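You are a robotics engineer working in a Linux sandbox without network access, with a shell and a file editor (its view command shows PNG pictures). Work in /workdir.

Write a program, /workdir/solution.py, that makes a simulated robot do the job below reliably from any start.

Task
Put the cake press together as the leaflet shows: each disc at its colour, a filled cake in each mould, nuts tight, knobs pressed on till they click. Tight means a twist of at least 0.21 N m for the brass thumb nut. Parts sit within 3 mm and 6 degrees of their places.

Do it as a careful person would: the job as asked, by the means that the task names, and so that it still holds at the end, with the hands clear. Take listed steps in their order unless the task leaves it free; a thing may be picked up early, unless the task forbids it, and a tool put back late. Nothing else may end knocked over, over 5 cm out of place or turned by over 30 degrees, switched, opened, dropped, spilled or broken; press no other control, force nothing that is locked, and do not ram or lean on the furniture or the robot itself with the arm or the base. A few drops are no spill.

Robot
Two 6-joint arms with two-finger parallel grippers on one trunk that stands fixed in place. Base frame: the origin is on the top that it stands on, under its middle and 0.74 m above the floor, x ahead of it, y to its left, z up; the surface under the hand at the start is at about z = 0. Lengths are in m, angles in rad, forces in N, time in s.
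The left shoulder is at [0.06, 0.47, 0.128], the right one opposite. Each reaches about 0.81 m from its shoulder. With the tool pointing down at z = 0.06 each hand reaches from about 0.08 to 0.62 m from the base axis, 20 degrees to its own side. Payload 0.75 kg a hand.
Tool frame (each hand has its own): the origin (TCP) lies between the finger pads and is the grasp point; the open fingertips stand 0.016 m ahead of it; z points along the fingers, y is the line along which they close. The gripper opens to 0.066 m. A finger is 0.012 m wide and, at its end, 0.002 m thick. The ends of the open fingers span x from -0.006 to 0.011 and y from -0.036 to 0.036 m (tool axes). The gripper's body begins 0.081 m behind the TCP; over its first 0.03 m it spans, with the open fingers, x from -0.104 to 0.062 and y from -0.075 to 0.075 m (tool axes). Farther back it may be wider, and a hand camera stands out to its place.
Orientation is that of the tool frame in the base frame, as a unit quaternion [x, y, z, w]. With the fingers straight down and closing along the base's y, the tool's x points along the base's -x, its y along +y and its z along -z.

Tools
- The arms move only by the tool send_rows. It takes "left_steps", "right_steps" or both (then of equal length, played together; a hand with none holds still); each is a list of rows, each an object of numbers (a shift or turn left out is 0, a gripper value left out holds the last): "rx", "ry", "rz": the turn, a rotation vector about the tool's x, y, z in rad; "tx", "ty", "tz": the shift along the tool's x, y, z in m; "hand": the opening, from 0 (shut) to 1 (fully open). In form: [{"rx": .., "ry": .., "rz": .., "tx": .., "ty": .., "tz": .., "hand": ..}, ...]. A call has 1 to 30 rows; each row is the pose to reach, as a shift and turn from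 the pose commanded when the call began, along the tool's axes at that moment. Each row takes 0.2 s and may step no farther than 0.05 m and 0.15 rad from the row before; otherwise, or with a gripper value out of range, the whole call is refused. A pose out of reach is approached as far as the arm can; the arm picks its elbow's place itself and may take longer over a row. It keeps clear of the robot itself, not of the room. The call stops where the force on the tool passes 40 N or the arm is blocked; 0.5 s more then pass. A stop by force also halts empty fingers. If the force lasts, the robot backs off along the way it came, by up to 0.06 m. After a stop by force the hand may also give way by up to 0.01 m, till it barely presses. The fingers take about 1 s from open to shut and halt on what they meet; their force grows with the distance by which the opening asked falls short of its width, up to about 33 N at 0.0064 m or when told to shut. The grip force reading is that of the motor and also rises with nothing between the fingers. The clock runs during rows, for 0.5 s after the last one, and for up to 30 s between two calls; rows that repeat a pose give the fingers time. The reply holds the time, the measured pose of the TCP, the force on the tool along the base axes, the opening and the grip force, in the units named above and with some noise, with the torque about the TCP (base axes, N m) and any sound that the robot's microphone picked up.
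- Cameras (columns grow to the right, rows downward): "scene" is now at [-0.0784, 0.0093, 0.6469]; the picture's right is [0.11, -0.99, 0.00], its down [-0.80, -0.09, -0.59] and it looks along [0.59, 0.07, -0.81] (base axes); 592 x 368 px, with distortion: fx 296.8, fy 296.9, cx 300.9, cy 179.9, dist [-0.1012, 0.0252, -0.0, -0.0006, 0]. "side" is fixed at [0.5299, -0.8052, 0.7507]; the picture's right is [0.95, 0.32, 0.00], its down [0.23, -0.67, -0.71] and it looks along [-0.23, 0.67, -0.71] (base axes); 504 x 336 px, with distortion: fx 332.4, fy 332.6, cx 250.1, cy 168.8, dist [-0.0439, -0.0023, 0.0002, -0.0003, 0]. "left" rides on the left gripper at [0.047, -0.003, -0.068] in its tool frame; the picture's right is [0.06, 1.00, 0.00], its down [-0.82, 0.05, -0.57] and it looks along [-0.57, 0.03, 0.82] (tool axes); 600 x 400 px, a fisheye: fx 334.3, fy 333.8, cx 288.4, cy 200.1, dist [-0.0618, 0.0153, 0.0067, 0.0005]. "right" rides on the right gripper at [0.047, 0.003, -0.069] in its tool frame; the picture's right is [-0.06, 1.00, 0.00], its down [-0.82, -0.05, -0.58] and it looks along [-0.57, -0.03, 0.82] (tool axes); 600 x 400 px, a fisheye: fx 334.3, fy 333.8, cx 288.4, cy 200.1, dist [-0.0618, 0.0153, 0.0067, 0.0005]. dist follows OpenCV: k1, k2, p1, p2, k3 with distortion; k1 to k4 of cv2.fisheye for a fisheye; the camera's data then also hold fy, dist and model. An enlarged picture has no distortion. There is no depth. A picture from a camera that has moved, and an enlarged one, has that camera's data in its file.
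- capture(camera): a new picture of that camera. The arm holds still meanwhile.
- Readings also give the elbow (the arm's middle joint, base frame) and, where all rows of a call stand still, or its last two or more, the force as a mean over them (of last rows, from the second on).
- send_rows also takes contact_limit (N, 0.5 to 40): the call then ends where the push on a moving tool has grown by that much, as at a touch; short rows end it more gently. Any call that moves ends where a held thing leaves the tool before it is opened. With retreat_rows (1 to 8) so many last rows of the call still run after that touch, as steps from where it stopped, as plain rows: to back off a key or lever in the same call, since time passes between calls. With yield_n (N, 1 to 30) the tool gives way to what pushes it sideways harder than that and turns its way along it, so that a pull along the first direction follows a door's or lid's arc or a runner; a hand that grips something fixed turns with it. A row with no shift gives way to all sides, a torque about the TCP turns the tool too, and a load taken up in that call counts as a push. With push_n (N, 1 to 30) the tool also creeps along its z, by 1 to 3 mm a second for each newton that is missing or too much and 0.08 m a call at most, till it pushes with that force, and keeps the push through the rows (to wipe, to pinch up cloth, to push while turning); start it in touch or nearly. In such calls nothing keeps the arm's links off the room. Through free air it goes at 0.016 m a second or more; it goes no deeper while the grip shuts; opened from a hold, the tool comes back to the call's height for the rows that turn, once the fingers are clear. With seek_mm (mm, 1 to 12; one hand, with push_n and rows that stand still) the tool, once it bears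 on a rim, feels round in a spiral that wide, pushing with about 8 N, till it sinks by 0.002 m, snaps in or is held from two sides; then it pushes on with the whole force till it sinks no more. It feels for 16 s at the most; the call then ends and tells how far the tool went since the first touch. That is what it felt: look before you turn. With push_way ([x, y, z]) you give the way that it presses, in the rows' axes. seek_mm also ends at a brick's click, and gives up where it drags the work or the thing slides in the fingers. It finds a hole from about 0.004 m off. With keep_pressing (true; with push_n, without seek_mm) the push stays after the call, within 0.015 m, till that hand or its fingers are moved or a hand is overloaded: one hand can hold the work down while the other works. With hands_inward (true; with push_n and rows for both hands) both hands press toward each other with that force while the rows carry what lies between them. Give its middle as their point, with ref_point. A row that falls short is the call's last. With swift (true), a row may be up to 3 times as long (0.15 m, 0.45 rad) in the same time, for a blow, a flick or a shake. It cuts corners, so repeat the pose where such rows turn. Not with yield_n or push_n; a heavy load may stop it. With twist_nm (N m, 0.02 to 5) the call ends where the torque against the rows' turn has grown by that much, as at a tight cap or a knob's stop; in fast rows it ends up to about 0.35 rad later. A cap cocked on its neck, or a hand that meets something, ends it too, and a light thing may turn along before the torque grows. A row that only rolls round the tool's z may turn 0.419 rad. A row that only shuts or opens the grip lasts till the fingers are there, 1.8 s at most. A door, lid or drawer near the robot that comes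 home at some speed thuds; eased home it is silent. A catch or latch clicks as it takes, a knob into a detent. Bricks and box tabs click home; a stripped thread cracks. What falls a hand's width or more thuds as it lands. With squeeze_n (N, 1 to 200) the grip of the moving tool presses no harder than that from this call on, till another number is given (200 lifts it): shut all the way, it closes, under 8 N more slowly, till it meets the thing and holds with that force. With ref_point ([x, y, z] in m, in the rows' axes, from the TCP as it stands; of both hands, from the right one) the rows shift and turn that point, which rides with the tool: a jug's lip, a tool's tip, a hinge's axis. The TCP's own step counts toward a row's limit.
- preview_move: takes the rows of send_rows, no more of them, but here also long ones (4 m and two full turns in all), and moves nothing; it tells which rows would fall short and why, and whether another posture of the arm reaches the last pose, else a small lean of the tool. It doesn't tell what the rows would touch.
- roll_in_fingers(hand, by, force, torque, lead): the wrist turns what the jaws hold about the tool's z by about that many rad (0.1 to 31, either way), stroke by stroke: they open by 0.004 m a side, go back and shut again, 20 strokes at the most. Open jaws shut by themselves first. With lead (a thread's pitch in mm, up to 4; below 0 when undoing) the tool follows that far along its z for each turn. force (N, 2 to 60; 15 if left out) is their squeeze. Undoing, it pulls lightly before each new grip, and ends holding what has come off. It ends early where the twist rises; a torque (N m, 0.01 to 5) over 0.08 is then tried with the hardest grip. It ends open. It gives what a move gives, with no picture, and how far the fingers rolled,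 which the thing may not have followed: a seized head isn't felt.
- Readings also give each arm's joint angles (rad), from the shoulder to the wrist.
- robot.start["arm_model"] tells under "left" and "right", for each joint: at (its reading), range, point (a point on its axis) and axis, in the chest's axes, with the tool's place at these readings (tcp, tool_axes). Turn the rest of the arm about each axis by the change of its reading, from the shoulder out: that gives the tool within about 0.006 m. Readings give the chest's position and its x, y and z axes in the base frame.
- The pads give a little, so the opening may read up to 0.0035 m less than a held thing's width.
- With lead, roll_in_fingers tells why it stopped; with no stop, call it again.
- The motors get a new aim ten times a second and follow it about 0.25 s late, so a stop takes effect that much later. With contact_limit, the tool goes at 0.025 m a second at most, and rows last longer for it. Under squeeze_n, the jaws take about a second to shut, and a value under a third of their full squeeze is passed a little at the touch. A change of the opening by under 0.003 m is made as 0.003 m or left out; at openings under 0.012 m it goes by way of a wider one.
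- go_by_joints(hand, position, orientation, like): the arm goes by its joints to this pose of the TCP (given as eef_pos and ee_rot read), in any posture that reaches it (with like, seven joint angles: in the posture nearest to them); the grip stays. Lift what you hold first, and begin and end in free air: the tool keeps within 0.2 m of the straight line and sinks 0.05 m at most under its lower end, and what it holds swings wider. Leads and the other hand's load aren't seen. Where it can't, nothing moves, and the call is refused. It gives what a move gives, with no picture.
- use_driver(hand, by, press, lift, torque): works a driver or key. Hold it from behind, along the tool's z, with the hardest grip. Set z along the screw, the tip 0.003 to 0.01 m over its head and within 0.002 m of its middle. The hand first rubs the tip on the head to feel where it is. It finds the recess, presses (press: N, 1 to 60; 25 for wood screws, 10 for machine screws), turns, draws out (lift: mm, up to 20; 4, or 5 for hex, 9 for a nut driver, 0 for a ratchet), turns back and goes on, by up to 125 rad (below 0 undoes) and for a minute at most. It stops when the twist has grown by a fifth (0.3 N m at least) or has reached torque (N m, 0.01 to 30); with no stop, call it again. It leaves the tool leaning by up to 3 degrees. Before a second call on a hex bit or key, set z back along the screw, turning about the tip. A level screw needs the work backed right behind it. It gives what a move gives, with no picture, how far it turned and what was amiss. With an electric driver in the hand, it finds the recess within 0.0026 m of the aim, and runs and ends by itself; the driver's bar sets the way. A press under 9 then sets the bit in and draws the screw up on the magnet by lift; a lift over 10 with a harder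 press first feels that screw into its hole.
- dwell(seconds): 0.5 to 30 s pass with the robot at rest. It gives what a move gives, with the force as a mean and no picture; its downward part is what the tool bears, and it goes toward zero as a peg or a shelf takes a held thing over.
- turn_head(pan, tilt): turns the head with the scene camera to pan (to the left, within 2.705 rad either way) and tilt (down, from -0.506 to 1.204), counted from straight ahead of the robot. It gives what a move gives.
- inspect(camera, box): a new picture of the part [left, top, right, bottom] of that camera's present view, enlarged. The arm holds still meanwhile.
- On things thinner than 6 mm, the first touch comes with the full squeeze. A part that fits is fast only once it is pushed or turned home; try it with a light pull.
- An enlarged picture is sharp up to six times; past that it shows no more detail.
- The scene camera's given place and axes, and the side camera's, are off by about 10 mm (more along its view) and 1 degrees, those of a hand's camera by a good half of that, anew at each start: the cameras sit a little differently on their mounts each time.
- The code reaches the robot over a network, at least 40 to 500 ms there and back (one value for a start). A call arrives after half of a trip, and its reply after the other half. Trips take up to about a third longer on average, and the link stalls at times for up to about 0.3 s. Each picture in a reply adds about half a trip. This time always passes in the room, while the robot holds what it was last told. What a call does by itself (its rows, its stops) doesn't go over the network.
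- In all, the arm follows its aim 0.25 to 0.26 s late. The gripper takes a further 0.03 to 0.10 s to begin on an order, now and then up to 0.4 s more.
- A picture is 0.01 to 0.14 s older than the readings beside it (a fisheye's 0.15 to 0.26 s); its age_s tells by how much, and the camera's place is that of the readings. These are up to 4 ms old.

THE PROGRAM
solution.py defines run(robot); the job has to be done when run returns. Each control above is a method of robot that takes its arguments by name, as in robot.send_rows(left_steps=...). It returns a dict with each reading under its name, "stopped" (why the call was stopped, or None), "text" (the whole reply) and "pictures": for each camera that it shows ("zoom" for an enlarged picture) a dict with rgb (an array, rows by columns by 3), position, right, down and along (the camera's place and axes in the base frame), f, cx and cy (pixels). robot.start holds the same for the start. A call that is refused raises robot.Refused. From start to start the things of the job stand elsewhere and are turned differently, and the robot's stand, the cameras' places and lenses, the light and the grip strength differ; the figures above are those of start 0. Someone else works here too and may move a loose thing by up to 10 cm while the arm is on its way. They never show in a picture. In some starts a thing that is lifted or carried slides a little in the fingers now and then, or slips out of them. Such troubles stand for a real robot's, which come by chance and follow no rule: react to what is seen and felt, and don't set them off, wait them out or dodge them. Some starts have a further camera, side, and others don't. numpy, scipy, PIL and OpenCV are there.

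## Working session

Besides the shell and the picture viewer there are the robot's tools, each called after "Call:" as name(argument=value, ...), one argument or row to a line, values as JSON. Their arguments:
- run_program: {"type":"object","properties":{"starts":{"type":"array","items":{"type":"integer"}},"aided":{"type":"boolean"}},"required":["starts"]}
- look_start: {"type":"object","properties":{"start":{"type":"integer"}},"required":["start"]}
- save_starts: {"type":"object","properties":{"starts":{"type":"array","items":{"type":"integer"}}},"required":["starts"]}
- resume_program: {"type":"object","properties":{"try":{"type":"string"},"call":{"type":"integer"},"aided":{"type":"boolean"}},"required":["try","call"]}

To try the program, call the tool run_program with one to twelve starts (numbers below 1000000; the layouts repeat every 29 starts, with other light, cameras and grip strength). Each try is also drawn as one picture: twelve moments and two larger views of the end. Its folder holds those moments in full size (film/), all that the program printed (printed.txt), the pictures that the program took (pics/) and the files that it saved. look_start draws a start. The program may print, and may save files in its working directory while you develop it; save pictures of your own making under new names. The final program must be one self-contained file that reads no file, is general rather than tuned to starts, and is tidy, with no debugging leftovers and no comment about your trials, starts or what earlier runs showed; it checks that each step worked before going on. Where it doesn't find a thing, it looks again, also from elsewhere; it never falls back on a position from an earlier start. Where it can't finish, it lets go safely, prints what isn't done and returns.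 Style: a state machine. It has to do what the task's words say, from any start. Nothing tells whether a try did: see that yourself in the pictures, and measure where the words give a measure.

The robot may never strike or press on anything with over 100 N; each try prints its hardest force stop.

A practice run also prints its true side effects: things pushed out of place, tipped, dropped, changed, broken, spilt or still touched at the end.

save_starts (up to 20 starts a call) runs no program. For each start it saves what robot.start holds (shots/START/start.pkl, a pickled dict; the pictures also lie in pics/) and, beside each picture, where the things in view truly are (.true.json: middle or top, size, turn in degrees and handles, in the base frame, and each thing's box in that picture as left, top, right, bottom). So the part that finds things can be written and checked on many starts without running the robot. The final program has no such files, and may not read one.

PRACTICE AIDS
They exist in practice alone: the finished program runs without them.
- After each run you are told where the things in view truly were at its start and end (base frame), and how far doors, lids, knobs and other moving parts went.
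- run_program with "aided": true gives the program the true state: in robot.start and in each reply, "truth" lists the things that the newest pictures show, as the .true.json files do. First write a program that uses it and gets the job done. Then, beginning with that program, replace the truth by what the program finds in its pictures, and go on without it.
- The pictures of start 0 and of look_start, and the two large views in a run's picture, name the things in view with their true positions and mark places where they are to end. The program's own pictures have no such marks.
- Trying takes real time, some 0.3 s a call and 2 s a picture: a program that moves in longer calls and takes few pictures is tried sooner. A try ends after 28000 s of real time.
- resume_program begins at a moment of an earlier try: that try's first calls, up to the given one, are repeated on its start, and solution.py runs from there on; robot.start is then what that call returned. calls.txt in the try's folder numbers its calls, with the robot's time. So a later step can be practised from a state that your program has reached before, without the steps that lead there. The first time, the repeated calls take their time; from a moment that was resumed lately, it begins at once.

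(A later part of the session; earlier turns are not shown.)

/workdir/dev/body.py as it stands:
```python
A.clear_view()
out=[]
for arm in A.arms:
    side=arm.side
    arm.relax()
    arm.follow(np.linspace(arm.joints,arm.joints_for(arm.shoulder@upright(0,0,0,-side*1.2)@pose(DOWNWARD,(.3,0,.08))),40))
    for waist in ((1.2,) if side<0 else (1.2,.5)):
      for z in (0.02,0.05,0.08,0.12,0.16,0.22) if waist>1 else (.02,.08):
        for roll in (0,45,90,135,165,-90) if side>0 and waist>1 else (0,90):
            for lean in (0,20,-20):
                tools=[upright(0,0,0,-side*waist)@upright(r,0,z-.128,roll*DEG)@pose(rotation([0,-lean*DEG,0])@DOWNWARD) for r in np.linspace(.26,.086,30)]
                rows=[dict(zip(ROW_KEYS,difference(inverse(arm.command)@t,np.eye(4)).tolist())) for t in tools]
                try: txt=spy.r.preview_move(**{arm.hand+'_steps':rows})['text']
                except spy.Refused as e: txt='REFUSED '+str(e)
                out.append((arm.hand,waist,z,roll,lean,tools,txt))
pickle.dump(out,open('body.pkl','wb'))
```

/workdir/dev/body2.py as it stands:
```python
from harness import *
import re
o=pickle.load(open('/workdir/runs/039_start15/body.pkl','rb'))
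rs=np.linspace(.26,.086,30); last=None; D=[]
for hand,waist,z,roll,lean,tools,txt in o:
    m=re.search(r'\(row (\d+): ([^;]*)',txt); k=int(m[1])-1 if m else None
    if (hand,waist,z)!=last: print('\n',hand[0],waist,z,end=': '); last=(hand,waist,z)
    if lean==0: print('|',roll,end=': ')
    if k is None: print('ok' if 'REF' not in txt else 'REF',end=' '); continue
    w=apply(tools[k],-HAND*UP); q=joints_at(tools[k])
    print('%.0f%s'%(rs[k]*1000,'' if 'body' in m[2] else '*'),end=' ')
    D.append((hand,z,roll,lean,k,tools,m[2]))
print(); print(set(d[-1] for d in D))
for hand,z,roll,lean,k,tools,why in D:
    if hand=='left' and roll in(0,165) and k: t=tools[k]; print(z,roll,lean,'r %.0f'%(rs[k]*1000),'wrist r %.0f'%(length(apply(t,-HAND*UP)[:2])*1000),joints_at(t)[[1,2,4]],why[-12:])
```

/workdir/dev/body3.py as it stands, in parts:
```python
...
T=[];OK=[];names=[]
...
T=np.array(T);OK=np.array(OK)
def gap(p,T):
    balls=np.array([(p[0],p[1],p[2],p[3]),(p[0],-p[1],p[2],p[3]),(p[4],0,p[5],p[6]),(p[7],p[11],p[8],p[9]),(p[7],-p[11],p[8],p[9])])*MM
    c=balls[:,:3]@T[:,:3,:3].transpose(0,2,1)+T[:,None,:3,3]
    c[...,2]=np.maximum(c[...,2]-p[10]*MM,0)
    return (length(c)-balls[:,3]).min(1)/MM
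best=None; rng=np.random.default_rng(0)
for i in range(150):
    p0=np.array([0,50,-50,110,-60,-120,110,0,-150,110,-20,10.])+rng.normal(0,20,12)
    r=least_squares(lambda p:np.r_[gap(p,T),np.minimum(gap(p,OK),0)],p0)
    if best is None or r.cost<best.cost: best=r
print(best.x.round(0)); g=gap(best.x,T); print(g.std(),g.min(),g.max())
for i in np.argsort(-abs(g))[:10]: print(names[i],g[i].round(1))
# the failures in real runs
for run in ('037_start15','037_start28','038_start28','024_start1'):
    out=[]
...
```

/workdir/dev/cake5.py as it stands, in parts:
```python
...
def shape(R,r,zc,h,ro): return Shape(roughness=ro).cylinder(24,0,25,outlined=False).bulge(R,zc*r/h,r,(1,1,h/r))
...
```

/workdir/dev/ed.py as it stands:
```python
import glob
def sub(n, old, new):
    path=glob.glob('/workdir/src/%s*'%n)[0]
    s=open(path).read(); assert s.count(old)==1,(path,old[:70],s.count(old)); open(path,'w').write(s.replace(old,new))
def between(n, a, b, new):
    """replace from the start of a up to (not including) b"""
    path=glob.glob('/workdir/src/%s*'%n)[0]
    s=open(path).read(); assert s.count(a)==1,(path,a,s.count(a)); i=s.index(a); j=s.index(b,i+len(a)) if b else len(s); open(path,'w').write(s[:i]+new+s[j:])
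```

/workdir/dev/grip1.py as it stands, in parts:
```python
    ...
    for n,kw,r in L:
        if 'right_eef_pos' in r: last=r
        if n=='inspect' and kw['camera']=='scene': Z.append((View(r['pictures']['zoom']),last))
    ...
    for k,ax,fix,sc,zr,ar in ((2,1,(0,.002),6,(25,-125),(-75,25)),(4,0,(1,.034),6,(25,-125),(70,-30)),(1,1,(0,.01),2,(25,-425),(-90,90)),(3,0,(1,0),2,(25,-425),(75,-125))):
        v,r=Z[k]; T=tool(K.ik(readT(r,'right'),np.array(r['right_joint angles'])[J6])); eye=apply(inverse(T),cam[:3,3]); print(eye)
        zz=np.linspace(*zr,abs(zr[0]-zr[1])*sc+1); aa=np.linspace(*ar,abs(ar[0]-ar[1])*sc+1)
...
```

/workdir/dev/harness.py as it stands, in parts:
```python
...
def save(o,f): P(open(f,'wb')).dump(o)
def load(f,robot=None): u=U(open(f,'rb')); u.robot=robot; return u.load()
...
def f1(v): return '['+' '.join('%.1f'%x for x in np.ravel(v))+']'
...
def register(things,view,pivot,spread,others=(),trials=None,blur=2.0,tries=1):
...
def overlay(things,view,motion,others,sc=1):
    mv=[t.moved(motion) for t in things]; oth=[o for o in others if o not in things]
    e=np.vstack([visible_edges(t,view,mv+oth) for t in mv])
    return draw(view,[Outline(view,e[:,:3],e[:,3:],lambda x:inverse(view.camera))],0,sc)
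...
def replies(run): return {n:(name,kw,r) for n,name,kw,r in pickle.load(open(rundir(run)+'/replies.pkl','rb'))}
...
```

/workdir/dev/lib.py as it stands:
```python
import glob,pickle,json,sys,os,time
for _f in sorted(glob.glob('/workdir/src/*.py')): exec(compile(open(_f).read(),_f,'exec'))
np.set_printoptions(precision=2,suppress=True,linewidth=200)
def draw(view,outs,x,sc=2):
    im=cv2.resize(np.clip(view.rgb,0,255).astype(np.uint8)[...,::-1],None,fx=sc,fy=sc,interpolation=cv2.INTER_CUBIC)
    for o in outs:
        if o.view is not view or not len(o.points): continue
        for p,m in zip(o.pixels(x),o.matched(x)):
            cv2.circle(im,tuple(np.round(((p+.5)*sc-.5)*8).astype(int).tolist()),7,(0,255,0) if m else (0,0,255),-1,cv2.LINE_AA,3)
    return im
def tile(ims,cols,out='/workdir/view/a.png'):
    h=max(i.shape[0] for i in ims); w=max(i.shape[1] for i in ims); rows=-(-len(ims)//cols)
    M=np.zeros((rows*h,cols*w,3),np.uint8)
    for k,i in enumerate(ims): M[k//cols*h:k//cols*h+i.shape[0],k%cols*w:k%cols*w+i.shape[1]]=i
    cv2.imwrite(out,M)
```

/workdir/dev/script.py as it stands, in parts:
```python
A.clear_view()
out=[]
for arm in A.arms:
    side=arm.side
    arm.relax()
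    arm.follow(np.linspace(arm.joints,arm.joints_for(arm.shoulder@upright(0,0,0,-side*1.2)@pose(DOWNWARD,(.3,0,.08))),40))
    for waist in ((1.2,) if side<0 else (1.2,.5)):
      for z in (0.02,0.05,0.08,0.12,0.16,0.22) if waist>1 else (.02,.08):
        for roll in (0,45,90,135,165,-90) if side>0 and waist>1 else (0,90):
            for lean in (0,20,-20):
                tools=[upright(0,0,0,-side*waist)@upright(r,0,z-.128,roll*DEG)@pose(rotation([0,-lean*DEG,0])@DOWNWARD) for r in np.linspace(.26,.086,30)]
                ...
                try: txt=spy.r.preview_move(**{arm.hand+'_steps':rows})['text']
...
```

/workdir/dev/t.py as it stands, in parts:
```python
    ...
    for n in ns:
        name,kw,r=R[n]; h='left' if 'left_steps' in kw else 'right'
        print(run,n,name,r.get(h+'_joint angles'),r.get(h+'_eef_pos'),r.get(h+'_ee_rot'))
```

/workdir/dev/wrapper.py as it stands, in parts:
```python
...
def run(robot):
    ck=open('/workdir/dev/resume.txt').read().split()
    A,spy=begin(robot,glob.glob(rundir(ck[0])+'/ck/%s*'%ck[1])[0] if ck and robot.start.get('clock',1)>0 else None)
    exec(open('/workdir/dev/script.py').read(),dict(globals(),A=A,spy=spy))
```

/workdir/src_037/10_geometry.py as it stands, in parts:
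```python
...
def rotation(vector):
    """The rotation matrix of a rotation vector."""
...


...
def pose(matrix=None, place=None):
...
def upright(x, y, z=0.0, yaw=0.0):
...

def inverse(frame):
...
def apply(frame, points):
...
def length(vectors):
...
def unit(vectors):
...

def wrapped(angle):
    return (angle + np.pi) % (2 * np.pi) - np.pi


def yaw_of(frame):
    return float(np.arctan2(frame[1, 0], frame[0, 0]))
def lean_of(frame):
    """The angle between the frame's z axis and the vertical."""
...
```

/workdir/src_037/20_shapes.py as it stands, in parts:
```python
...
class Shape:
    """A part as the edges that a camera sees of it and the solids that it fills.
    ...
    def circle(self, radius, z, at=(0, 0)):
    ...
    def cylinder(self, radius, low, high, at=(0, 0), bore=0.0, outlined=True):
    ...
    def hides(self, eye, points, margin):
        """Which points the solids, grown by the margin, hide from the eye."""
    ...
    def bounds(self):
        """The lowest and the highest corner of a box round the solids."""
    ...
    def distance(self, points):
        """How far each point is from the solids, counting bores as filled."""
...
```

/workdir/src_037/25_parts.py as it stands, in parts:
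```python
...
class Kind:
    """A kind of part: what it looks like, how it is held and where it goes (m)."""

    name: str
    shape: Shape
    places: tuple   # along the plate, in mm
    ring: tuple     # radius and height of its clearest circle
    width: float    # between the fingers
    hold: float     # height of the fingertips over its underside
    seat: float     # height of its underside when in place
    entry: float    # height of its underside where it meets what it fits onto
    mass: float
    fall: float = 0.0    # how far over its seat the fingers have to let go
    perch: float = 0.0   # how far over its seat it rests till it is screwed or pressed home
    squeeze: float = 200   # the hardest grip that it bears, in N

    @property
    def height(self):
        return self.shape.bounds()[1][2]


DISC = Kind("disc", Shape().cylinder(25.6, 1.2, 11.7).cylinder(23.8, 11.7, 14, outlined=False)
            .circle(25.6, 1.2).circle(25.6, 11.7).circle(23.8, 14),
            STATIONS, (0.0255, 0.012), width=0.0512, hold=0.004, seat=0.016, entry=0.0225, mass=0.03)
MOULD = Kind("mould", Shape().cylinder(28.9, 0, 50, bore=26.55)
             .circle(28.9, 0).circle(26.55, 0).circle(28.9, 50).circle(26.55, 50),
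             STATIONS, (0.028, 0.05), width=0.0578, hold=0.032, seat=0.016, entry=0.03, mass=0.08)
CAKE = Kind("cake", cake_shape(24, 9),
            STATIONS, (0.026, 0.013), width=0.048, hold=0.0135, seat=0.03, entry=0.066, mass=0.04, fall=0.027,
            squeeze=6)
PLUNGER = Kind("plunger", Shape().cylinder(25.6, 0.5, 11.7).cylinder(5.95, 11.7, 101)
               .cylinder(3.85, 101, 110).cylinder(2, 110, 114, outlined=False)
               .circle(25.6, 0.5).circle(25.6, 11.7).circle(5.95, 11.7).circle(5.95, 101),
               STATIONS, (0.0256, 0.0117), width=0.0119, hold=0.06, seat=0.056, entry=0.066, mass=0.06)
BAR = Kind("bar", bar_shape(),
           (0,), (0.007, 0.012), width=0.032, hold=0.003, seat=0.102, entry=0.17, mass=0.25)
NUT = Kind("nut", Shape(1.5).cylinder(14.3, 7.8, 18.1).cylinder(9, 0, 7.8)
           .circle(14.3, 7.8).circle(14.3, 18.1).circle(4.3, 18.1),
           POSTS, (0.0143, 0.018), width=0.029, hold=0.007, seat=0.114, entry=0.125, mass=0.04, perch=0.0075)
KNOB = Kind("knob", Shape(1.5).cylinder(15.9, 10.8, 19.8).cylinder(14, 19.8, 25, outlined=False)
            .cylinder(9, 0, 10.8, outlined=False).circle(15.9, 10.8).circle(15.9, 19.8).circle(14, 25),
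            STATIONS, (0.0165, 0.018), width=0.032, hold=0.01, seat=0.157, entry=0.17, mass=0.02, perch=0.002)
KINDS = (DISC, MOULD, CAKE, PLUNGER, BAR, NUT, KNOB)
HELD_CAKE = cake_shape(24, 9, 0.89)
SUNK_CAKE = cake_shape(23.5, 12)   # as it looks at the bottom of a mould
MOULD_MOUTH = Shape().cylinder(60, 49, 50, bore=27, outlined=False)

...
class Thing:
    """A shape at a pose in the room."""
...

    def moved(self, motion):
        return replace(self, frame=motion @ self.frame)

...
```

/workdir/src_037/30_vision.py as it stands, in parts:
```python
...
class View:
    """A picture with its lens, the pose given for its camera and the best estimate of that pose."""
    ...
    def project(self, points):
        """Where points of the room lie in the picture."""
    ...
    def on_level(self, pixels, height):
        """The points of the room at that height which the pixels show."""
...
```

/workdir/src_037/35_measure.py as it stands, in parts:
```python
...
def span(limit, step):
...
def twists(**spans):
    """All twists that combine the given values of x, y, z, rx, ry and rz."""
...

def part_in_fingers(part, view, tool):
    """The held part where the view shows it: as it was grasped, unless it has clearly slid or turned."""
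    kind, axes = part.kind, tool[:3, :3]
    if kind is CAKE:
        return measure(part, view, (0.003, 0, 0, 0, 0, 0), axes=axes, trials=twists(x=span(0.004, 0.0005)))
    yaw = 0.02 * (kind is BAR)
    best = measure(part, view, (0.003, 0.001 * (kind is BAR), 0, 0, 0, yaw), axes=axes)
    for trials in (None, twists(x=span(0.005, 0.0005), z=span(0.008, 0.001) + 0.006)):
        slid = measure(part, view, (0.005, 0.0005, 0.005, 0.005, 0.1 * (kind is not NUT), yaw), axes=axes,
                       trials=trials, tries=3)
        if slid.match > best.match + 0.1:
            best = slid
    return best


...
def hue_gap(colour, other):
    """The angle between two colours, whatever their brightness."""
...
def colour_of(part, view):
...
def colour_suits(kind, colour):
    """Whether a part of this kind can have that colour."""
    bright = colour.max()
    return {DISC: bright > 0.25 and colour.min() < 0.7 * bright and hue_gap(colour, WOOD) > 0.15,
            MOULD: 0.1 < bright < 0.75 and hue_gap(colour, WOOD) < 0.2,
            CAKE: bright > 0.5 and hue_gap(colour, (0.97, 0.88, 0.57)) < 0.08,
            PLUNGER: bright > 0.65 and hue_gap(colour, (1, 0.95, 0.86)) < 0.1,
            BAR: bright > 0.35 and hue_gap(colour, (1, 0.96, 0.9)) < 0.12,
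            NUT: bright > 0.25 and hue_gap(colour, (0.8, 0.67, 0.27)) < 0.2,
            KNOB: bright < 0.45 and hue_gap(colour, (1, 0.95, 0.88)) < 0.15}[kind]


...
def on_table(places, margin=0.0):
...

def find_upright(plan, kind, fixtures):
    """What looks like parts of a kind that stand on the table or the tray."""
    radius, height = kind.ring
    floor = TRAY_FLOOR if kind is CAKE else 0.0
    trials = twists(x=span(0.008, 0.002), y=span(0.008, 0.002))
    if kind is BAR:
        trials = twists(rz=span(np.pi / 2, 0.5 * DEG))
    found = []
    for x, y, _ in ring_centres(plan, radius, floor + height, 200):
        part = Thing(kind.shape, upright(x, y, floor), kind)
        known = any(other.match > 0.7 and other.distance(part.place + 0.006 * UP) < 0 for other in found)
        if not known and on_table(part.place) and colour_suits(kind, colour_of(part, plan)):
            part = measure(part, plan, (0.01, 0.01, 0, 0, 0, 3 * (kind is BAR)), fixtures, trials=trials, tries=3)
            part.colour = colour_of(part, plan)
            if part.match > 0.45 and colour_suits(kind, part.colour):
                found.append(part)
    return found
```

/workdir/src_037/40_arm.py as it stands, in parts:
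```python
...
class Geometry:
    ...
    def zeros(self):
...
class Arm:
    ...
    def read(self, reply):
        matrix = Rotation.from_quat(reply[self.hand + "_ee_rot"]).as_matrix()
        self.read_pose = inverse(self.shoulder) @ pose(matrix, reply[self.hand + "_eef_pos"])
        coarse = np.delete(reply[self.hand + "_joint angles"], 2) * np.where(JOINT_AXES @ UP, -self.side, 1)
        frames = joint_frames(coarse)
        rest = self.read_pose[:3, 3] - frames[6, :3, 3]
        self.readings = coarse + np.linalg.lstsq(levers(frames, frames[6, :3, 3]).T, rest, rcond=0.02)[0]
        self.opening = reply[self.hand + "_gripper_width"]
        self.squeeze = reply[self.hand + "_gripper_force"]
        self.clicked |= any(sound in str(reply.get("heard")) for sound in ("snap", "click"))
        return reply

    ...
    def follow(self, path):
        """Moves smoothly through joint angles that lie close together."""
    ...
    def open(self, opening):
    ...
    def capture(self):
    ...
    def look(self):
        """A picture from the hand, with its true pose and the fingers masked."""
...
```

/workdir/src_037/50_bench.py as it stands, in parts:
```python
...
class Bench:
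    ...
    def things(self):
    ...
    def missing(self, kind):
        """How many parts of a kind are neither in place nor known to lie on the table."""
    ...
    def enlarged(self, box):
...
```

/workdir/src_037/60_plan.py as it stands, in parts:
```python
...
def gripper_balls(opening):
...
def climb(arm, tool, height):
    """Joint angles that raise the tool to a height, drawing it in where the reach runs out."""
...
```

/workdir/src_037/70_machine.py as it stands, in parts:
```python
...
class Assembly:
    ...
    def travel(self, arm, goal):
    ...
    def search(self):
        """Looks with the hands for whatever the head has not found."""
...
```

```bash
cd /workdir/dev; python - <<'E'
s=open('body3.py').read()
a=s.index('def gap'); b=s.index('print(best.x')
s=s[:a]+'''def gap(p,T):
    balls=np.array([(x,s*y,z,r) for x,y,z,r in p[1:].reshape(-1,4) for s in(-1,1)])*MM
    c=balls[:,:3]@T[:,:3,:3].transpose(0,2,1)+T[:,None,:3,3]
    c[...,2]=np.maximum(c[...,2]-p[0]*MM,0)
    return (length(c)-balls[:,3]).min(1)/MM
best=None; rng=np.random.default_rng(0)
for i in range(120):
    p0=np.array([-90, 15,45,-30,125, 0,0,0,120, -60,0,-120,170, 0,0,-200,220.])+rng.normal(0,15,17)
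    r=least_squares(lambda p:np.r_[gap(p,T),np.minimum(gap(p,OK),0)],p0,max_nfev=60)
    if best is None or r.cost<best.cost: best=r
'''+s[b:]
open('body3.py','w').write(s)
E
python body3.py; python - <<'E'
from harness import *
for run,ns in (('037_start15',(555,556,558,583,585)),):
    R=replies(run)
    for n in ns:
        name,kw,r=R[n]; print(n,name,r.get('right_eef_pos'),r.get('right_joint angles'),[l for l in r['text'].split('\n') if 'reach' in l])
E
```

```text
[ -88.   29.   75.  -17.   98.    0.   -0.   -3.  122.   -2.  -35.  -45.  141.  -19.    0. -201.  227.]
4.2134952667881675 -10.241292016510888 15.307126534233356
('left', 1.2, 0.12, 165, -20) 15.3
('left', 0.5, 0.08, 0, -20) 10.8
('left', 1.2, 0.08, 135, 20) 10.7
('left', 1.2, 0.02, 165, 20) -10.2
('left', 1.2, 0.08, 45, -20) 9.4
('left', 1.2, 0.02, 0, -20) -8.3
('left', 1.2, 0.08, 165, -20) 7.8
('left', 1.2, 0.02, 135, -20) -6.6
('left', 1.2, 0.08, 45, 20) -6.5
('left', 1.2, 0.02, 135, 20) -6.3
037_start15 19(r134 z94 roll-27 w44) 17(r135 z88 roll-26 w44) 4(r134 z70 roll24 w44) 4(r135 z71 roll25 w44) 4(r134 z72 roll24 w44) 4(r133 z73 roll24 w44) 5(r134 z72 roll24 w44) 4(r136 z68 roll24 w44)
037_start28 -1(r123 z49 roll-8 w44) -1(r123 z47 roll-9 w44) 20(r133 z98 roll-32 w47) 19(r133 z96 roll-32 w47)
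038_start28 
024_start1 -5(r133 z89 roll37 w47) -6(r135 z84 roll36 w47) -7(r136 z81 roll35 w47) -6(r136 z83 roll36 w46) -7(r138 z80 roll34 w46) -6(r136 z83 roll36 w46) -7(r138 z80 roll35 w46) -6(r136 z82 roll36 w46) -7(r137 z79 roll35 w46) -6(r135 z84 roll36 w46) -6(r137 z82 roll35 w46) -5(r136 z84 roll36 w46) -7(r137 z80 roll35 w46) -7(r137 z79 roll34 w46)
555 go_by_joints [0.2814, -0.4987, 0.2896] [-0.159, -0.438, 0.0, 1.792, 0.035, 1.77, -0.131] []
556 send_rows [0.1893, -0.4357, 0.0938] [0.209, -0.716, 0.0, 2.627, 0.035, 1.216, -0.466] ["right hand out of reach, approached as far as the arm can: row 18 (row 18: the arm would meet the robot's body; short by 0.005 m and 0.0 rad)"]
558 go_by_joints [0.1892, -0.4358, 0.0933] [0.209, -0.716, 0.0, 2.628, 0.035, 1.215, -0.466] []
583 send_rows [0.1897, -0.4363, 0.0736] [0.208, -0.679, 0.0, 2.683, 0.035, 1.122, 0.407] ["right hand out of reach, approached as far as the arm can: row 18 (row 18: the arm would meet the robot's body; short by 0.005 m and 0.0 rad)"]
585 go_by_joints [0.1892, -0.4362, 0.0726] [0.208, -0.677, 0.0, 2.684, 0.035, 1.119, 0.407] []
```

```bash
cd /workdir/dev
python - <<'E'
s=open('body.py').read()
s=s.replace("((1.2,) if side<0 else (1.2,.5))","((0,.25,.5,.8,1.05,1.35,1.57,1.8,2.1) if side<0 else ())").replace("(0.02,0.05,0.08,0.12,0.16,0.22) if waist>1 else (.02,.08)","(.02,.07)").replace("(0,45,90,135,165,-90) if side>0 and waist>1 else (0,90)","(0,15,-15,45,-45)").replace("(0,20,-20)","(0,-10,-20,-30)")
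open('script.py','w').write(s)
E
```

```text
(no output)
```

Call:
run_program(
  starts=[15],
  aided=true,
)

```text
start 15: the program ran to its end; ended at 121 s after 367 calls; force stops 0; side effects: none; picture: runs/040_start15/film.png
truly, at the start (base frame, m): red pattern disc middle [0.397, 0.206, 0.007], turned -142.0 degrees; tall ring mould middle [0.296, 0.283, 0.025], turned 134.0 degrees; filled cake middle [0.304, -0.49, 0.017], turned -59.0 degrees; plunger middle [0.597, -0.302, 0.057], turned 1.0 degrees; yellow pattern disc middle [0.418, 0.064, 0.007], turned -30.0 degrees; tall ring mould middle [0.394, 0.307, 0.025], turned -103.0 degrees; filled cake middle [0.369, -0.452, 0.017], turned 11.0 degrees; plunger middle [0.422, -0.155, 0.057], turned -99.0 degrees; green pattern disc middle [0.302, 0.191, 0.007], turned -47.0 degrees; tall ring mould middle [0.538, 0.288, 0.025], turned -115.0 degrees; filled cake middle [0.433, -0.414, 0.017], turned 81.0 degrees; plunger middle [0.358, -0.29, 0.057], turned -79.0 degrees; guide bar middle [0.14, -0.006, 0.006], turned -99.0 degrees; black knob middle [0.046, 0.157, 0.014], turned 156.0 degrees; black knob middle [0.104, 0.292, 0.014], turned 22.0 degrees; black knob middle [0.183, 0.341, 0.014], turned -34.0 degrees
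truly, at the end (base frame, m): red pattern disc middle [0.397, 0.206, 0.007], turned -142.0 degrees; tall ring mould middle [0.296, 0.283, 0.025], turned 134.0 degrees; filled cake middle [0.304, -0.49, 0.017], turned -59.0 degrees; plunger middle [0.597, -0.302, 0.057], turned 1.0 degrees; yellow pattern disc middle [0.418, 0.064, 0.007], turned -30.0 degrees; tall ring mould middle [0.394, 0.307, 0.025], turned -103.0 degrees; filled cake middle [0.369, -0.452, 0.017], turned 11.0 degrees; plunger middle [0.422, -0.155, 0.057], turned -99.0 degrees; green pattern disc middle [0.302, 0.191, 0.007], turned -47.0 degrees; tall ring mould middle [0.538, 0.288, 0.025], turned -115.0 degrees; filled cake middle [0.433, -0.414, 0.017], turned 81.0 degrees; plunger middle [0.358, -0.29, 0.057], turned -79.0 degrees; guide bar middle [0.14, -0.006, 0.006], turned -99.0 degrees; black knob middle [0.046, 0.157, 0.014], turned 156.0 degrees; black knob middle [0.104, 0.292, 0.014], turned 22.0 degrees; black knob middle [0.183, 0.341, 0.014], turned -34.0 degrees
```

```bash
cd /workdir/dev; sed -i 's/039_start15/040_start15/' body2.py; python body2.py
```

```text
 r 0 0.02: | 0: 134 122 116 110 | 15: 140 134 122 122 | -15: 146 134 122 122 | 45: 164 158 152 146 | -45: 170 158 152 146 
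 r 0 0.07: | 0: 122 116 122 122 | 15: 128 128 128 128 | -15: 128 128 128 128 | 45: 146 146 140 140 | -45: 152 146 146 140 
 r 0.25 0.02: | 0: 134 122 116 116 | 15: 146 134 128 122 | -15: 140 128 122 116 | 45: 170 164 158 146 | -45: 158 152 146 140 
 r 0.25 0.07: | 0: 122 122 122 122 | 15: 134 128 134 134 | -15: 128 122 122 122 | 45: 152 152 146 146 | -45: 140 140 140 140 
 r 0.5 0.02: | 0: 128 122 116 110 | 15: 146 134 122 122 | -15: 140 128 122 116 | 45: 170 164 152 146 | -45: 170 158 146 140 
 r 0.5 0.07: | 0: 116 116 122 122 | 15: 128 128 134 134 | -15: 128 122 128 128 | 45: 152 152 146 146 | -45: 152 146 146 146 
 r 0.8 0.02: | 0: 134 122 116 116 | 15: 134 128 116 116 | -15: 146 134 128 122 | 45: 164 158 146 140 | -45: 170 164 158 146 
 r 0.8 0.07: | 0: 122 122 122 122 | 15: 122 122 122 128 | -15: 128 128 134 134 | 45: 146 146 140 146 | -45: 152 152 146 146 
 r 1.05 0.02: | 0: 134 122 116 116 | 15: 134 122 116 110 | -15: 146 134 128 122 | 45: 158 146 140 134 | -45: 170 164 152 146 
 r 1.05 0.07: | 0: 122 122 122 122 | 15: 116 116 116 116 | -15: 128 128 128 134 | 45: 134 134 134 134 | -45: 152 146 146 146 
 r 1.35 0.02: | 0: 128 116 110 110 | 15: 140 128 122 116 | -15: 140 128 122 116 | 45: 164 158 146 140 | -45: 158 158 146 140 
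 r 1.35 0.07: | 0: 116 116 116 116 | 15: 128 122 122 128 | -15: 128 122 122 128 | 45: 146 146 140 140 | -45: 146 140 140 140 
 r 1.57 0.02: | 0: 128 122 116 110 | 15: 140 134 122 122 | -15: 134 122 116 110 | 45: 164 158 152 146 | -45: 152 146 140 134 
 r 1.57 0.07: | 0: 116 116 116 122 | 15: 128 128 128 128 | -15: 116 116 116 116 | 45: 152 146 146 140 | -45: 140 134 134 134 
 r 1.8 0.02: | 0: 128 122 110 110 | 15: 140 134 122 122 | -15: 134 122 116 110 | 45: 170 164 152 146 | -45: 164 152 140 140 
 r 1.8 0.07: | 0: 116 116 122 122 | 15: 128 128 128 128 | -15: 122 122 122 122 | 45: 152 152 146 146 | -45: 146 140 140 140 
 r 2.1 0.02: | 0: 134 116 110 110 | 15: 140 134 122 116 | -15: 140 134 122 122 | 45: 164 158 146 140 | -45: 170 158 152 146 
 r 2.1 0.07: | 0: 116 116 116 122 | 15: 128 122 122 128 | -15: 128 128 128 128 | 45: 146 146 140 146 | -45: 152 146 146 146 
{"the arm would meet the robot's body"}
```

```bash
cd /workdir/dev; cat > body3.py <<'E'
from harness import *
import re
o=pickle.load(open('/workdir/runs/039_start15/body.pkl','rb'))+pickle.load(open('/workdir/runs/040_start15/body.pkl','rb'))
T=[];OK=[];names=[]
for hand,waist,z,roll,lean,tools,txt in o:
    m=re.search(r'\(row (\d+): ([^;]*)',txt); k=int(m[1])-1 if m else None
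    if k: T.append((tools[k]+tools[k-1])/2); names.append((hand,waist,z,roll,lean))
    else: OK.append(tools[-1])
T=np.array(T);OK=np.array(OK)
def gap(p,T,w=.066):
    balls=gripper_balls(w); S=Shape().cylinder(p[0],-128,p[1]-128)
    c=balls[:,:3]@T[:,:3,:3].transpose(0,2,1)+T[:,None,:3,3]
    return (S.distance(c)-balls[:,3]).min(1)/MM-p[2]
best=least_squares(lambda p:np.r_[gap(p,T),np.minimum(gap(p,OK),0)],[105,80,10],loss='soft_l1',f_scale=3)
print(best.x.round(0)); g=gap(best.x,T); print(g.std(),g.min(),g.max())
for i in np.argsort(-abs(g))[:10]: print(names[i],g[i].round(1))
print('roll0',np.percentile([x for x,n in zip(g,names) if abs(n[3])<20 and n[4]<=0],[0,10,50,90,100]))
for run in ('037_start15','037_start28','024_start1'):
    out=[]
    for n,(name,kw,r) in replies(run).items():
        if 'body' in r['text']:
            h='left' if 'left_steps' in kw else 'right'
            t=pose(Rotation.from_quat(r[h+'_ee_rot']).as_matrix(),np.array(r[h+'_eef_pos'])-(*np.array(SHOULDERS[h])*MM,.128))
            out.append('%.0f'%(gap(best.x,t[None],r[h+'_gripper_width'])[0]))
    print(run,' '.join(out[::3]))
E
python body3.py
```

```text
[146. 111. -35.]
6.416080875223516 -12.066062091957008 27.96731787802719
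('left', 1.2, 0.12, 165, -20) 28.0
('left', 1.2, 0.12, 135, -20) 28.0
('left', 1.2, 0.12, 90, -20) 28.0
('left', 1.2, 0.12, 45, -20) 28.0
('left', 1.2, 0.12, -90, -20) 28.0
('right', 1.2, 0.12, 90, -20) 28.0
('left', 1.2, 0.12, 90, 0) 27.6
('left', 1.2, 0.12, 45, 0) 27.6
('right', 1.2, 0.12, 90, 0) 27.6
('left', 1.2, 0.12, -90, 0) 27.6
roll0 [-12.07  -5.1    1.06   4.74   7.03]
037_start15 6 6 -1 -1 -2 -1 -2 -1 -1 -1 -1 -1
037_start28 -7 -7 -7 -7 5 5
024_start1 -1 -3 -1 -2 -2 -1 -2 -1 -2 -2 -1 -1 -1 -2 -0 -2 -1 -2 -1 -2 -2 -2
```

```bash
cd /workdir/dev; sed -i 's/    if k: T.append/    if z>.1 and k: continue\n    if k: T.append/; s/-p\[2\]$//; s/\[105,80,10\]/[115,90]/' body3.py; python body3.py
```

```text
[110.  80.]
4.684798137098064 -14.676487214192656 22.95663483333217
('left', 1.2, 0.08, 165, -20) 23.0
('right', 1.8, 0.02, -15, -30) -14.7
('right', 1.05, 0.02, 15, -30) -14.7
('right', 1.57, 0.02, -15, -30) -14.7
('right', 1.57, 0.02, -45, 0) -12.9
('left', 1.2, 0.05, 165, -20) 12.5
('right', 0.25, 0.02, -15, -30) -10.6
('right', 1.57, 0.07, -15, -30) -10.6
('right', 0.5, 0.02, -15, -30) -10.6
('right', 0.8, 0.02, 15, -30) -10.6
roll0 [-14.68  -6.93   0.49   4.53   8.5 ]
037_start15 7 7 0 -2 -0 -1 -1 -1 -0 -1 0 -1
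037_start28 -5 -6 -5 -6 6 5
024_start1 -2 -1 -3 -2 -2 -2 -1 -1 -3 -1 -1 -1 -2 -0 -2 -3 -2 -0 -1 -2 -1 -1
```

```bash
cd /workdir/dev
ls ../runs/038_start19/ck | tail -1; ls ../runs/038_start26/ck | tail -1;  ls ../runs/038_start28/ck | tail -1
cat > script.py <<'E'
spots=[(.225,.255),(.073,.235),(.226,.1),(.413,-.301),(.176,-.187),(.278,.384),(.15,-.243)]
v=View(spy.capture(camera='scene')['pictures']['scene']); v.camera=A.bench.head_error@v.given
out=[]
for x,y in spots:
    p=v.project(np.array([x,y,.015])); out.append(A.bench.enlarged([*(p-(49,30)),*(p+(49,30))]))
A.bench.loose=[]
for x,y in spots:
    arm=A.arms[y<0]; A.use(arm); arm.open(.046 if y<.38 else .066)
    for z in (.15,.075):
        d=np.array([x,y])-arm.shoulder[:2,3]
        yaw=np.arctan2(d[1],d[0])-(1.3 if y==.1 else 0)
        A.travel(arm,upright(x,y,z+.02*(y>.38),yaw)@pose(DOWNWARD)); out.append(arm.look())
    arm.follow(climb(arm,arm.tool,.16))
save((spots,out),'views.pkl')
E
echo "038_start19 $(ls ../runs/038_start19/ck | tail -1 | cut -d. -f1)" > resume.txt; cat resume.txt
```

```text
0274_SURVEY.pkl
0271_SURVEY.pkl
0297_SURVEY.pkl
038_start19 0274_SURVEY
```

Call:
resume_program(
  try="038_start19",
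  call=274,
  aided=true,
)

```text
start 19: the program ran to its end; ended at 709 s after 71 calls; force stops 0; side effects: none; picture: runs/041_start19/film.png
truly, at the start (base frame, m): red pattern disc middle [0.415, 0.21, 0.007], turned 40.0 degrees; tall ring mould middle [0.277, 0.383, 0.025], turned 21.0 degrees; filled cake middle [0.232, -0.46, 0.017], turned -88.0 degrees; plunger middle [0.43, -0.041, 0.057], turned -138.0 degrees; yellow pattern disc middle [0.408, 0.077, 0.007], turned 127.0 degrees; tall ring mould middle [0.272, 0.292, 0.025], turned -106.0 degrees; filled cake middle [0.307, -0.457, 0.017], turned -18.0 degrees; plunger middle [0.11, -0.327, 0.057], turned -1.0 degrees; green pattern disc middle [0.328, 0.2, 0.007], turned -146.0 degrees; tall ring mould middle [0.449, 0.315, 0.025], turned -38.0 degrees; filled cake middle [0.382, -0.454, 0.017], turned 52.0 degrees; plunger middle [0.407, -0.217, 0.057], turned 179.0 degrees; guide bar middle [0.097, 0.05, 0.006], turned -84.0 degrees; black knob middle [0.211, 0.215, 0.014], turned 90.0 degrees; black knob middle [0.07, 0.262, 0.014], turned -163.0 degrees; black knob middle [0.155, 0.271, 0.014], turned 167.0 degrees
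truly, at the end (base frame, m): red pattern disc middle [0.454, 0.182, 0.007], turned 43.0 degrees; tall ring mould middle [0.278, 0.384, 0.029], turned 70.0 degrees; filled cake middle [0.206, -0.464, 0.021], turned -78.0 degrees; plunger middle [0.456, -0.012, 0.057], turned -170.0 degrees; yellow pattern disc middle [0.44, 0.05, 0.007], turned 123.0 degrees; tall ring mould middle [0.206, 0.349, 0.025], turned -107.0 degrees; filled cake middle [0.307, -0.457, 0.017], turned -18.0 degrees; plunger middle [0.15, -0.243, 0.015], turned -35.0 degrees; green pattern disc middle [0.341, 0.186, 0.007], turned -148.0 degrees; tall ring mould middle [0.509, 0.293, 0.025], turned -39.0 degrees; filled cake middle [0.382, -0.454, 0.017], turned 52.0 degrees; plunger middle [0.444, -0.072, 0.015], turned -57.0 degrees; guide bar middle [0.091, -0.048, 0.006], turned -83.0 degrees; black knob middle [0.225, 0.255, 0.014], turned 143.0 degrees; black knob middle [0.073, 0.235, 0.014], turned -162.0 degrees; black knob middle [0.226, 0.1, 0.016], turned -56.0 degrees
```

```bash
cd /workdir/dev; python - <<'E'
from harness import *
spots,V=load(glob.glob('/workdir/runs/041*/views.pkl')[0])
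def cr(v,p,size=260,mm=30):
    c=v.project(np.array([*p,.014])); h=v.focal[0]*mm/1000/length(v.camera[:3,3]-(*p,.014)); sc=size/2/h
    v.rgb=255*(v.rgb/255)**.6
    return cv2.getRectSubPix(draw(v,[],0,sc),(size,size),tuple((c*sc).tolist()))
tile([cr(V[i],spots[i]) for i in range(5)]+[cr(V[7+2*i],spots[i]) for i in range(5)]+[cr(V[8+2*i],spots[i]) for i in range(5)],5)
E
```

```text
(no output)
```

View /workdir/view/a.png

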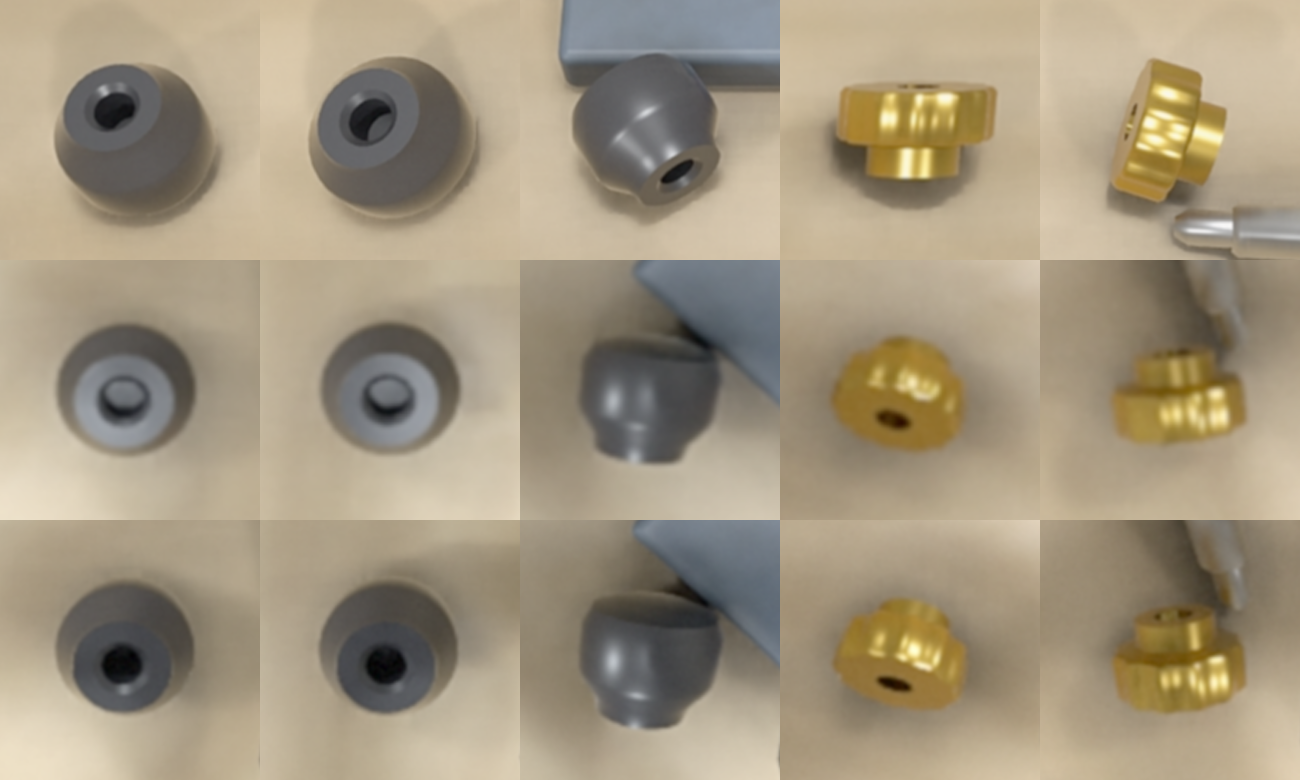

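```bash
cd /workdir/dev; cat > e1.py <<'E'
from ed import *
# geometry
sub('10','''def wrapped(angle):
    return (angle + np.pi) % (2 * np.pi) - np.pi


''','')
# parts
sub('25','''    squeeze: float = 200   # the hardest grip that it bears, in N
''','''    squeeze: float = 200   # the hardest grip that it bears, in N
    rests: tuple = ()      # how it lies after a fall: its tilt in degrees, and how high its origin is then
''')
sub('25','''        return self.shape.bounds()[1][2]

''','''        return self.shape.bounds()[1][2]

    @property
    def middle(self):
        """The middle of its widest piece."""
        return UP * (np.mean(self.shape.cylinders[0][3:5]) if self.shape.cylinders else self.height / 2)

    def resting_poses(self, x, y, step):
        """Every way, to a step in degrees, in which it can rest with its middle over a spot; upright first."""
        poses = []
        for tilt, height in ((0, TRAY_FLOOR * (self is CAKE)), *self.rests):
            for yaw in range(0, 360, step) if tilt % 180 else [0]:
                turn = rotation(yaw * DEG * UP) @ rotation([tilt * DEG, 0, 0])
                poses.append(pose(turn, (x, y, height) - turn @ self.middle * (1, 1, 0)))
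        return poses

''')
between('25','DISC = Kind(','CAKE = Kind("cake"','''DISC = Kind("disc", Shape().cylinder(25.6, 1.2, 11.7).cylinder(23.8, 11.7, 14, outlined=False)
            .circle(5.5, 0).circle(25.6, 1.2).circle(25.6, 11.7).circle(23.8, 14),
            STATIONS, (0.0255, 0.012), width=0.0512, hold=0.004, seat=0.016, entry=0.0225, mass=0.03,
            rests=((90, 0.0256), (180, 0.014)))
MOULD = Kind("mould", Shape().cylinder(28.9, 0, 50, bore=26.55)
             .circle(28.9, 0).circle(26.55, 0).circle(28.9, 50).circle(26.55, 50),
             STATIONS, (0.028, 0.05), width=0.0578, hold=0.032, seat=0.016, entry=0.03, mass=0.08,
             rests=((90, 0.029),))
''')
sub('25','''seat=0.056, entry=0.066, mass=0.06)''','''seat=0.056, entry=0.066, mass=0.06,
               rests=((102, 0.0273),))''')
between('25','NUT = Kind(','KINDS = ','''NUT = Kind("nut", Shape(1.5).cylinder(14.3, 7.8, 18.1).cylinder(9, 0, 7.8)
           .circle(4.3, 0).circle(9, 0).circle(14.3, 7.8).circle(14.3, 18.1).circle(4.3, 18.1),
           POSTS, (0.0143, 0.018), width=0.029, hold=0.007, seat=0.114, entry=0.125, mass=0.04, perch=0.0075,
           rests=((90, 0.0146), (180, 0.0181)))
KNOB = Kind("knob", Shape(1.5).cylinder(15.9, 10.8, 19.8).cylinder(14, 19.8, 25, outlined=False)
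            .cylinder(10, 0, 10.8, outlined=False)
            .circle(4.1, 0).circle(10, 0).circle(15.9, 10.8).circle(15.9, 19.8).circle(14, 25),
            STATIONS, (0.0165, 0.018), width=0.032, hold=0.01, seat=0.157, entry=0.17, mass=0.02, perch=0.002,
            rests=((90, 0.016), (180, 0.027)))
''')
sub('25','''    def moved(self, motion):''','''    @property
    def fallen(self):
        return lean_of(self.frame) > 45 * DEG

    def moved(self, motion):''')
# measure
sub('35','''def part_in_fingers(''','''def best_rest(part, view, others):
    """The part in that of its resting poses near its place which the view bears out best."""
    x, y, _ = apply(part.frame, part.kind.middle)
    shifts, sights = span(0.012, 0.002), []
    for frame in part.kind.resting_poses(x, y, 20):
        guess, turns = replace(part, frame=frame), abs(frame[2, 2]) < 0.5
        motion, match, _ = register([guess], view, upright(x, y), (0.01, 0.01, 0, 0, 0, 0.3 * turns), others,
                                    twists(x=shifts, y=shifts, rz=span(8 * DEG * turns, 4 * DEG)))
        sights.append(replace(guess.moved(motion), match=match - 0.05 * guess.fallen))
    return max(sights, key=lambda seen: seen.match)


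def part_in_fingers(''')
sub('35','''MOULD: 0.1 < bright < 0.75 and hue_gap(colour, WOOD) < 0.2,''','''MOULD: 0.1 < bright < 0.75 and hue_gap(colour, WOOD) < 0.25,''')
sub('35','''NUT: bright > 0.25 and hue_gap(colour, (0.8, 0.67, 0.27)) < 0.2,''','''NUT: bright > 0.25 and hue_gap(colour, (0.8, 0.67, 0.27)) < 0.2 + 0.1 * glints
            and (glints or hue_gap(colour, WOOD) > 0.08),''')
sub('35','''    bright = colour.max()
''','''    bright = colour.max()
    glints = bright > 0.95
''')
sub('35','''def find_upright(plan''','''def strange_spots(plan, things, count=8):
    """Where the plan shows something on the table that is neither bare wood nor one of the things."""
    colours = unit(plan.rgb * plan.gain + 0.02)
    rows, columns = np.nonzero((colours @ unit(WOOD + 0.02) < np.cos(0.09)) & ~plan.blocked)
    points = plan.on_level(np.c_[columns, rows], 0)
    strange = on_table(points, 0.01)
    for thing in things:
        back = inverse(thing.frame)
        strange[strange] = ~thing.shape.hides(apply(back, plan.camera[:3, 3]), apply(back, points[strange]), 0.004)
    cover = np.zeros(plan.blocked.shape, np.float32)
    cover[rows[strange], columns[strange]] = 1
    cover = cv2.GaussianBlur(cover, (0, 0), 10) - cv2.GaussianBlur(cover, (0, 0), 30)
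    rows, columns = np.nonzero((cover == cv2.dilate(cover, np.ones((21, 21)))) & (cover > 0.2))
    best = np.argsort(-cover[rows, columns])[:count]
    return plan.on_level(np.c_[columns[best], rows[best]], 0.018)


def find_upright(plan''')
E
python e1.py; cat > fa.py <<'E'
from harness import *
ims=[]
for s in (19,26,28):
    plan,T,b=load('/workdir/runs/038_start%d/plan.pkl'%s); b.loose=[]; t=time.time()
    found=[p for k in KINDS for p in find_upright(plan,k,b.fixtures)]
    def admit(found):
        for part in sorted(found, key=lambda part: -part.match):
            core = apply(part.frame, part.kind.middle)
            if all(thing.distance(core) > 0.008 for thing in b.things if thing.shape is not TRAY) and b.missing(part.kind):
                b.loose.append(part); print(part.kind.name[0],f1(core[:2]*1000),'%.0f %.2f;'%(lean_of(part.frame)/DEG,part.match),end=' ')
        print()
    admit([p for p in found if p.match>.7]); print(time.time()-t)
    S=strange_spots(plan,b.things,12); print(time.time()-t)
    for x,y,_ in S:
        c=[best_rest(Thing(k.shape,upright(x,y),k),plan,b.things) for k in KINDS if b.missing(k) and k is not BAR]
        for p in c: p.colour=colour_of(p,plan)
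        print('  ',f1([x*1000,y*1000]),' '.join('%s%.0f:%.2f%s'%(p.kind.name[0],lean_of(p.frame)/DEG,p.match,'' if colour_suits(p.kind,p.colour) else 'x'+str(p.colour)*(p.match>.6)) for p in c))
        found+=[p for p in c if p.match>.45 and colour_suits(p.kind,p.colour)]
    admit(found); print(time.time()-t)
    ims.append(overlay(b.loose,plan,np.eye(4),[])[30:800,150:1250])
tile([cv2.resize(i,None,fx=.8,fy=.8,interpolation=cv2.INTER_AREA) for i in ims],2)
E
sed -i 's/str(p.colour)\*(p.match>.6)/str(p.colour)*int(p.match>.6)/' fa.py; python fa.py
```

```text
c [382.1 -455.3] 0 0.90; c [306.4 -457.7] 0 0.89; b [90.9 -48.3] 0 0.89; m [507.1 292.4] 0 0.88; c [206.6 -467.4] 0 0.87; m [204.9 348.4] 0 0.85; d [438.3 49.7] 0 0.84; p [454.9 -11.5] 0 0.80; d [340.1 185.4] 0 0.78; d [452.4 181.6] 0 0.77; 
10.405404806137085
10.934339046478271
   [413.5 -103.8] m90:0.27 p102:0.70 n0:0.33x k0:0.43x
   [302.7 398.4] m90:0.19 p102:0.24x n0:0.23x k0:0.20x
   [283.3 401.3] m90:0.81 p102:0.25x n90:0.38x k90:0.35
   [410.6 -299.1] m90:0.11x p102:0.24x n90:0.45 k90:0.45x
   [223.1 254.6] m90:0.25 p0:0.25x n0:0.40x k180:0.79
   [685.5 601.4] m90:0.13 p102:0.16x n90:0.07x k90:0.05x
   [71.5 235.2] m90:0.25 p102:0.27x n0:0.43x k180:0.75
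   [304.7 601.4] m90:0.34 p102:0.23x n90:0.27x k90:0.30x
   [146.3 -298.1] m90:0.24x p102:0.75x[0.61 0.52 0.39] n90:0.40x k90:0.29x
   [599.0 601.4] m90:0.12 p102:0.15 n90:0.06x k0:0.05x
   [473.7 601.4] m90:0.24 p102:0.16 n90:0.23x k0:0.18x
   [441.7 601.4] m90:0.32 p102:0.21 n90:0.31x k90:0.33x
m [278.0 383.9] 90 0.81; k [224.5 254.9] 180 0.79; k [72.5 235.7] 180 0.75; p [404.3 -102.9] 102 0.70; k [224.7 100.2] 0 0.54; 
41.37456154823303
b [137.3 -12.8] 0 0.99; n [112.9 -315.3] 0 0.94; c [299.8 -413.2] 0 0.90; c [203.3 -424.5] 0 0.89; m [609.9 255.0] 0 0.83; m [316.7 435.8] 0 0.83; n [105.7 -248.2] 0 0.82; c [375.3 -415.0] 0 0.82; m [368.5 347.7] 0 0.82; d [425.9 58.4] 0 0.81; d [449.7 239.4] 0 0.78; d [227.9 319.2] 0 0.74; 
8.360490560531616
9.02620816230774
   [688.2 239.4] p102:0.23x k90:0.18x
   [591.0 -324.2] p102:0.61 k0:0.26x
   [684.3 -592.4] p102:0.12x k90:0.08x
   [347.1 110.1] p102:0.27x k0:0.45
   [21.6 206.3] p102:0.31x k0:0.53
   [685.3 -329.1] p102:0.20x k90:0.24
   [685.3 593.1] p102:0.13x k90:0.09x
   [275.2 601.8] p0:0.26x k90:0.35x
   [685.3 308.4] p102:0.15x k0:0.17x
   [174.2 -301.9] p102:0.75 k90:0.42x
   [364.6 -142.5] p102:0.73 k0:0.40x
   [99.3 160.7] p102:0.26x k180:0.61
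p [174.9 -293.8] 102 0.75; p [360.0 -139.6] 102 0.73; k [99.4 160.6] 180 0.61; p [596.5 -326.8] 102 0.61; k [22.5 204.4] 0 0.58; k [340.1 108.1] 0 0.46; 
23.909950733184814
b [106.2 72.0] 0 0.97; n [96.5 -346.1] 0 0.94; c [317.8 -444.4] 0 0.90; c [227.9 -437.0] 0 0.90; c [392.3 -459.1] 0 0.88; m [431.0 407.9] 0 0.88; m [313.0 341.0] 0 0.83; m [664.7 321.2] 0 0.83; p [659.6 -339.8] 0 0.83; k [59.9 336.2] 0 0.80; d [437.6 121.4] 0 0.78; d [512.4 189.8] 0 0.77; 
10.233340740203857
10.69827914237976
   [157.8 151.5] d180:0.48 p0:0.32x n90:0.34 k90:0.25x
   [407.6 -62.3] d0:0.62x[0.92 0.83 0.7 ] p102:0.50 n0:0.28x k0:0.28x
   [427.0 -21.5] d90:0.53x p0:0.68 n90:0.42x k90:0.45x
   [685.6 601.6] d0:0.06x p102:0.28x n90:0.07x k0:0.06x
   [301.7 601.6] d90:0.28x p102:0.24x n0:0.33x k90:0.29x
   [444.5 601.6] d90:0.25x p102:0.20 n90:0.24x k90:0.27x
   [471.7 601.6] d0:0.19x p102:0.21 n90:0.23x k0:0.19x
   [499.9 601.6] d0:0.06x p102:0.16 n0:0.06x k90:0.07x
   [577.7 601.6] d0:0.06x p102:0.15 n0:0.06x k0:0.05x
   [324.0 206.9] d0:0.36x p0:0.26x n0:0.50x k0:0.49
   [183.1 -192.5] d90:0.31x p102:0.24x n90:0.73 k90:0.41x
n [187.8 -191.6] 90 0.73; p [434.1 -26.8] 0 0.68; k [129.2 182.2] 0 0.53; k [314.0 203.6] 0 0.51; p [407.1 -57.3] 102 0.50; d [161.6 156.4] 0 0.50; 
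36.71843218803406
```

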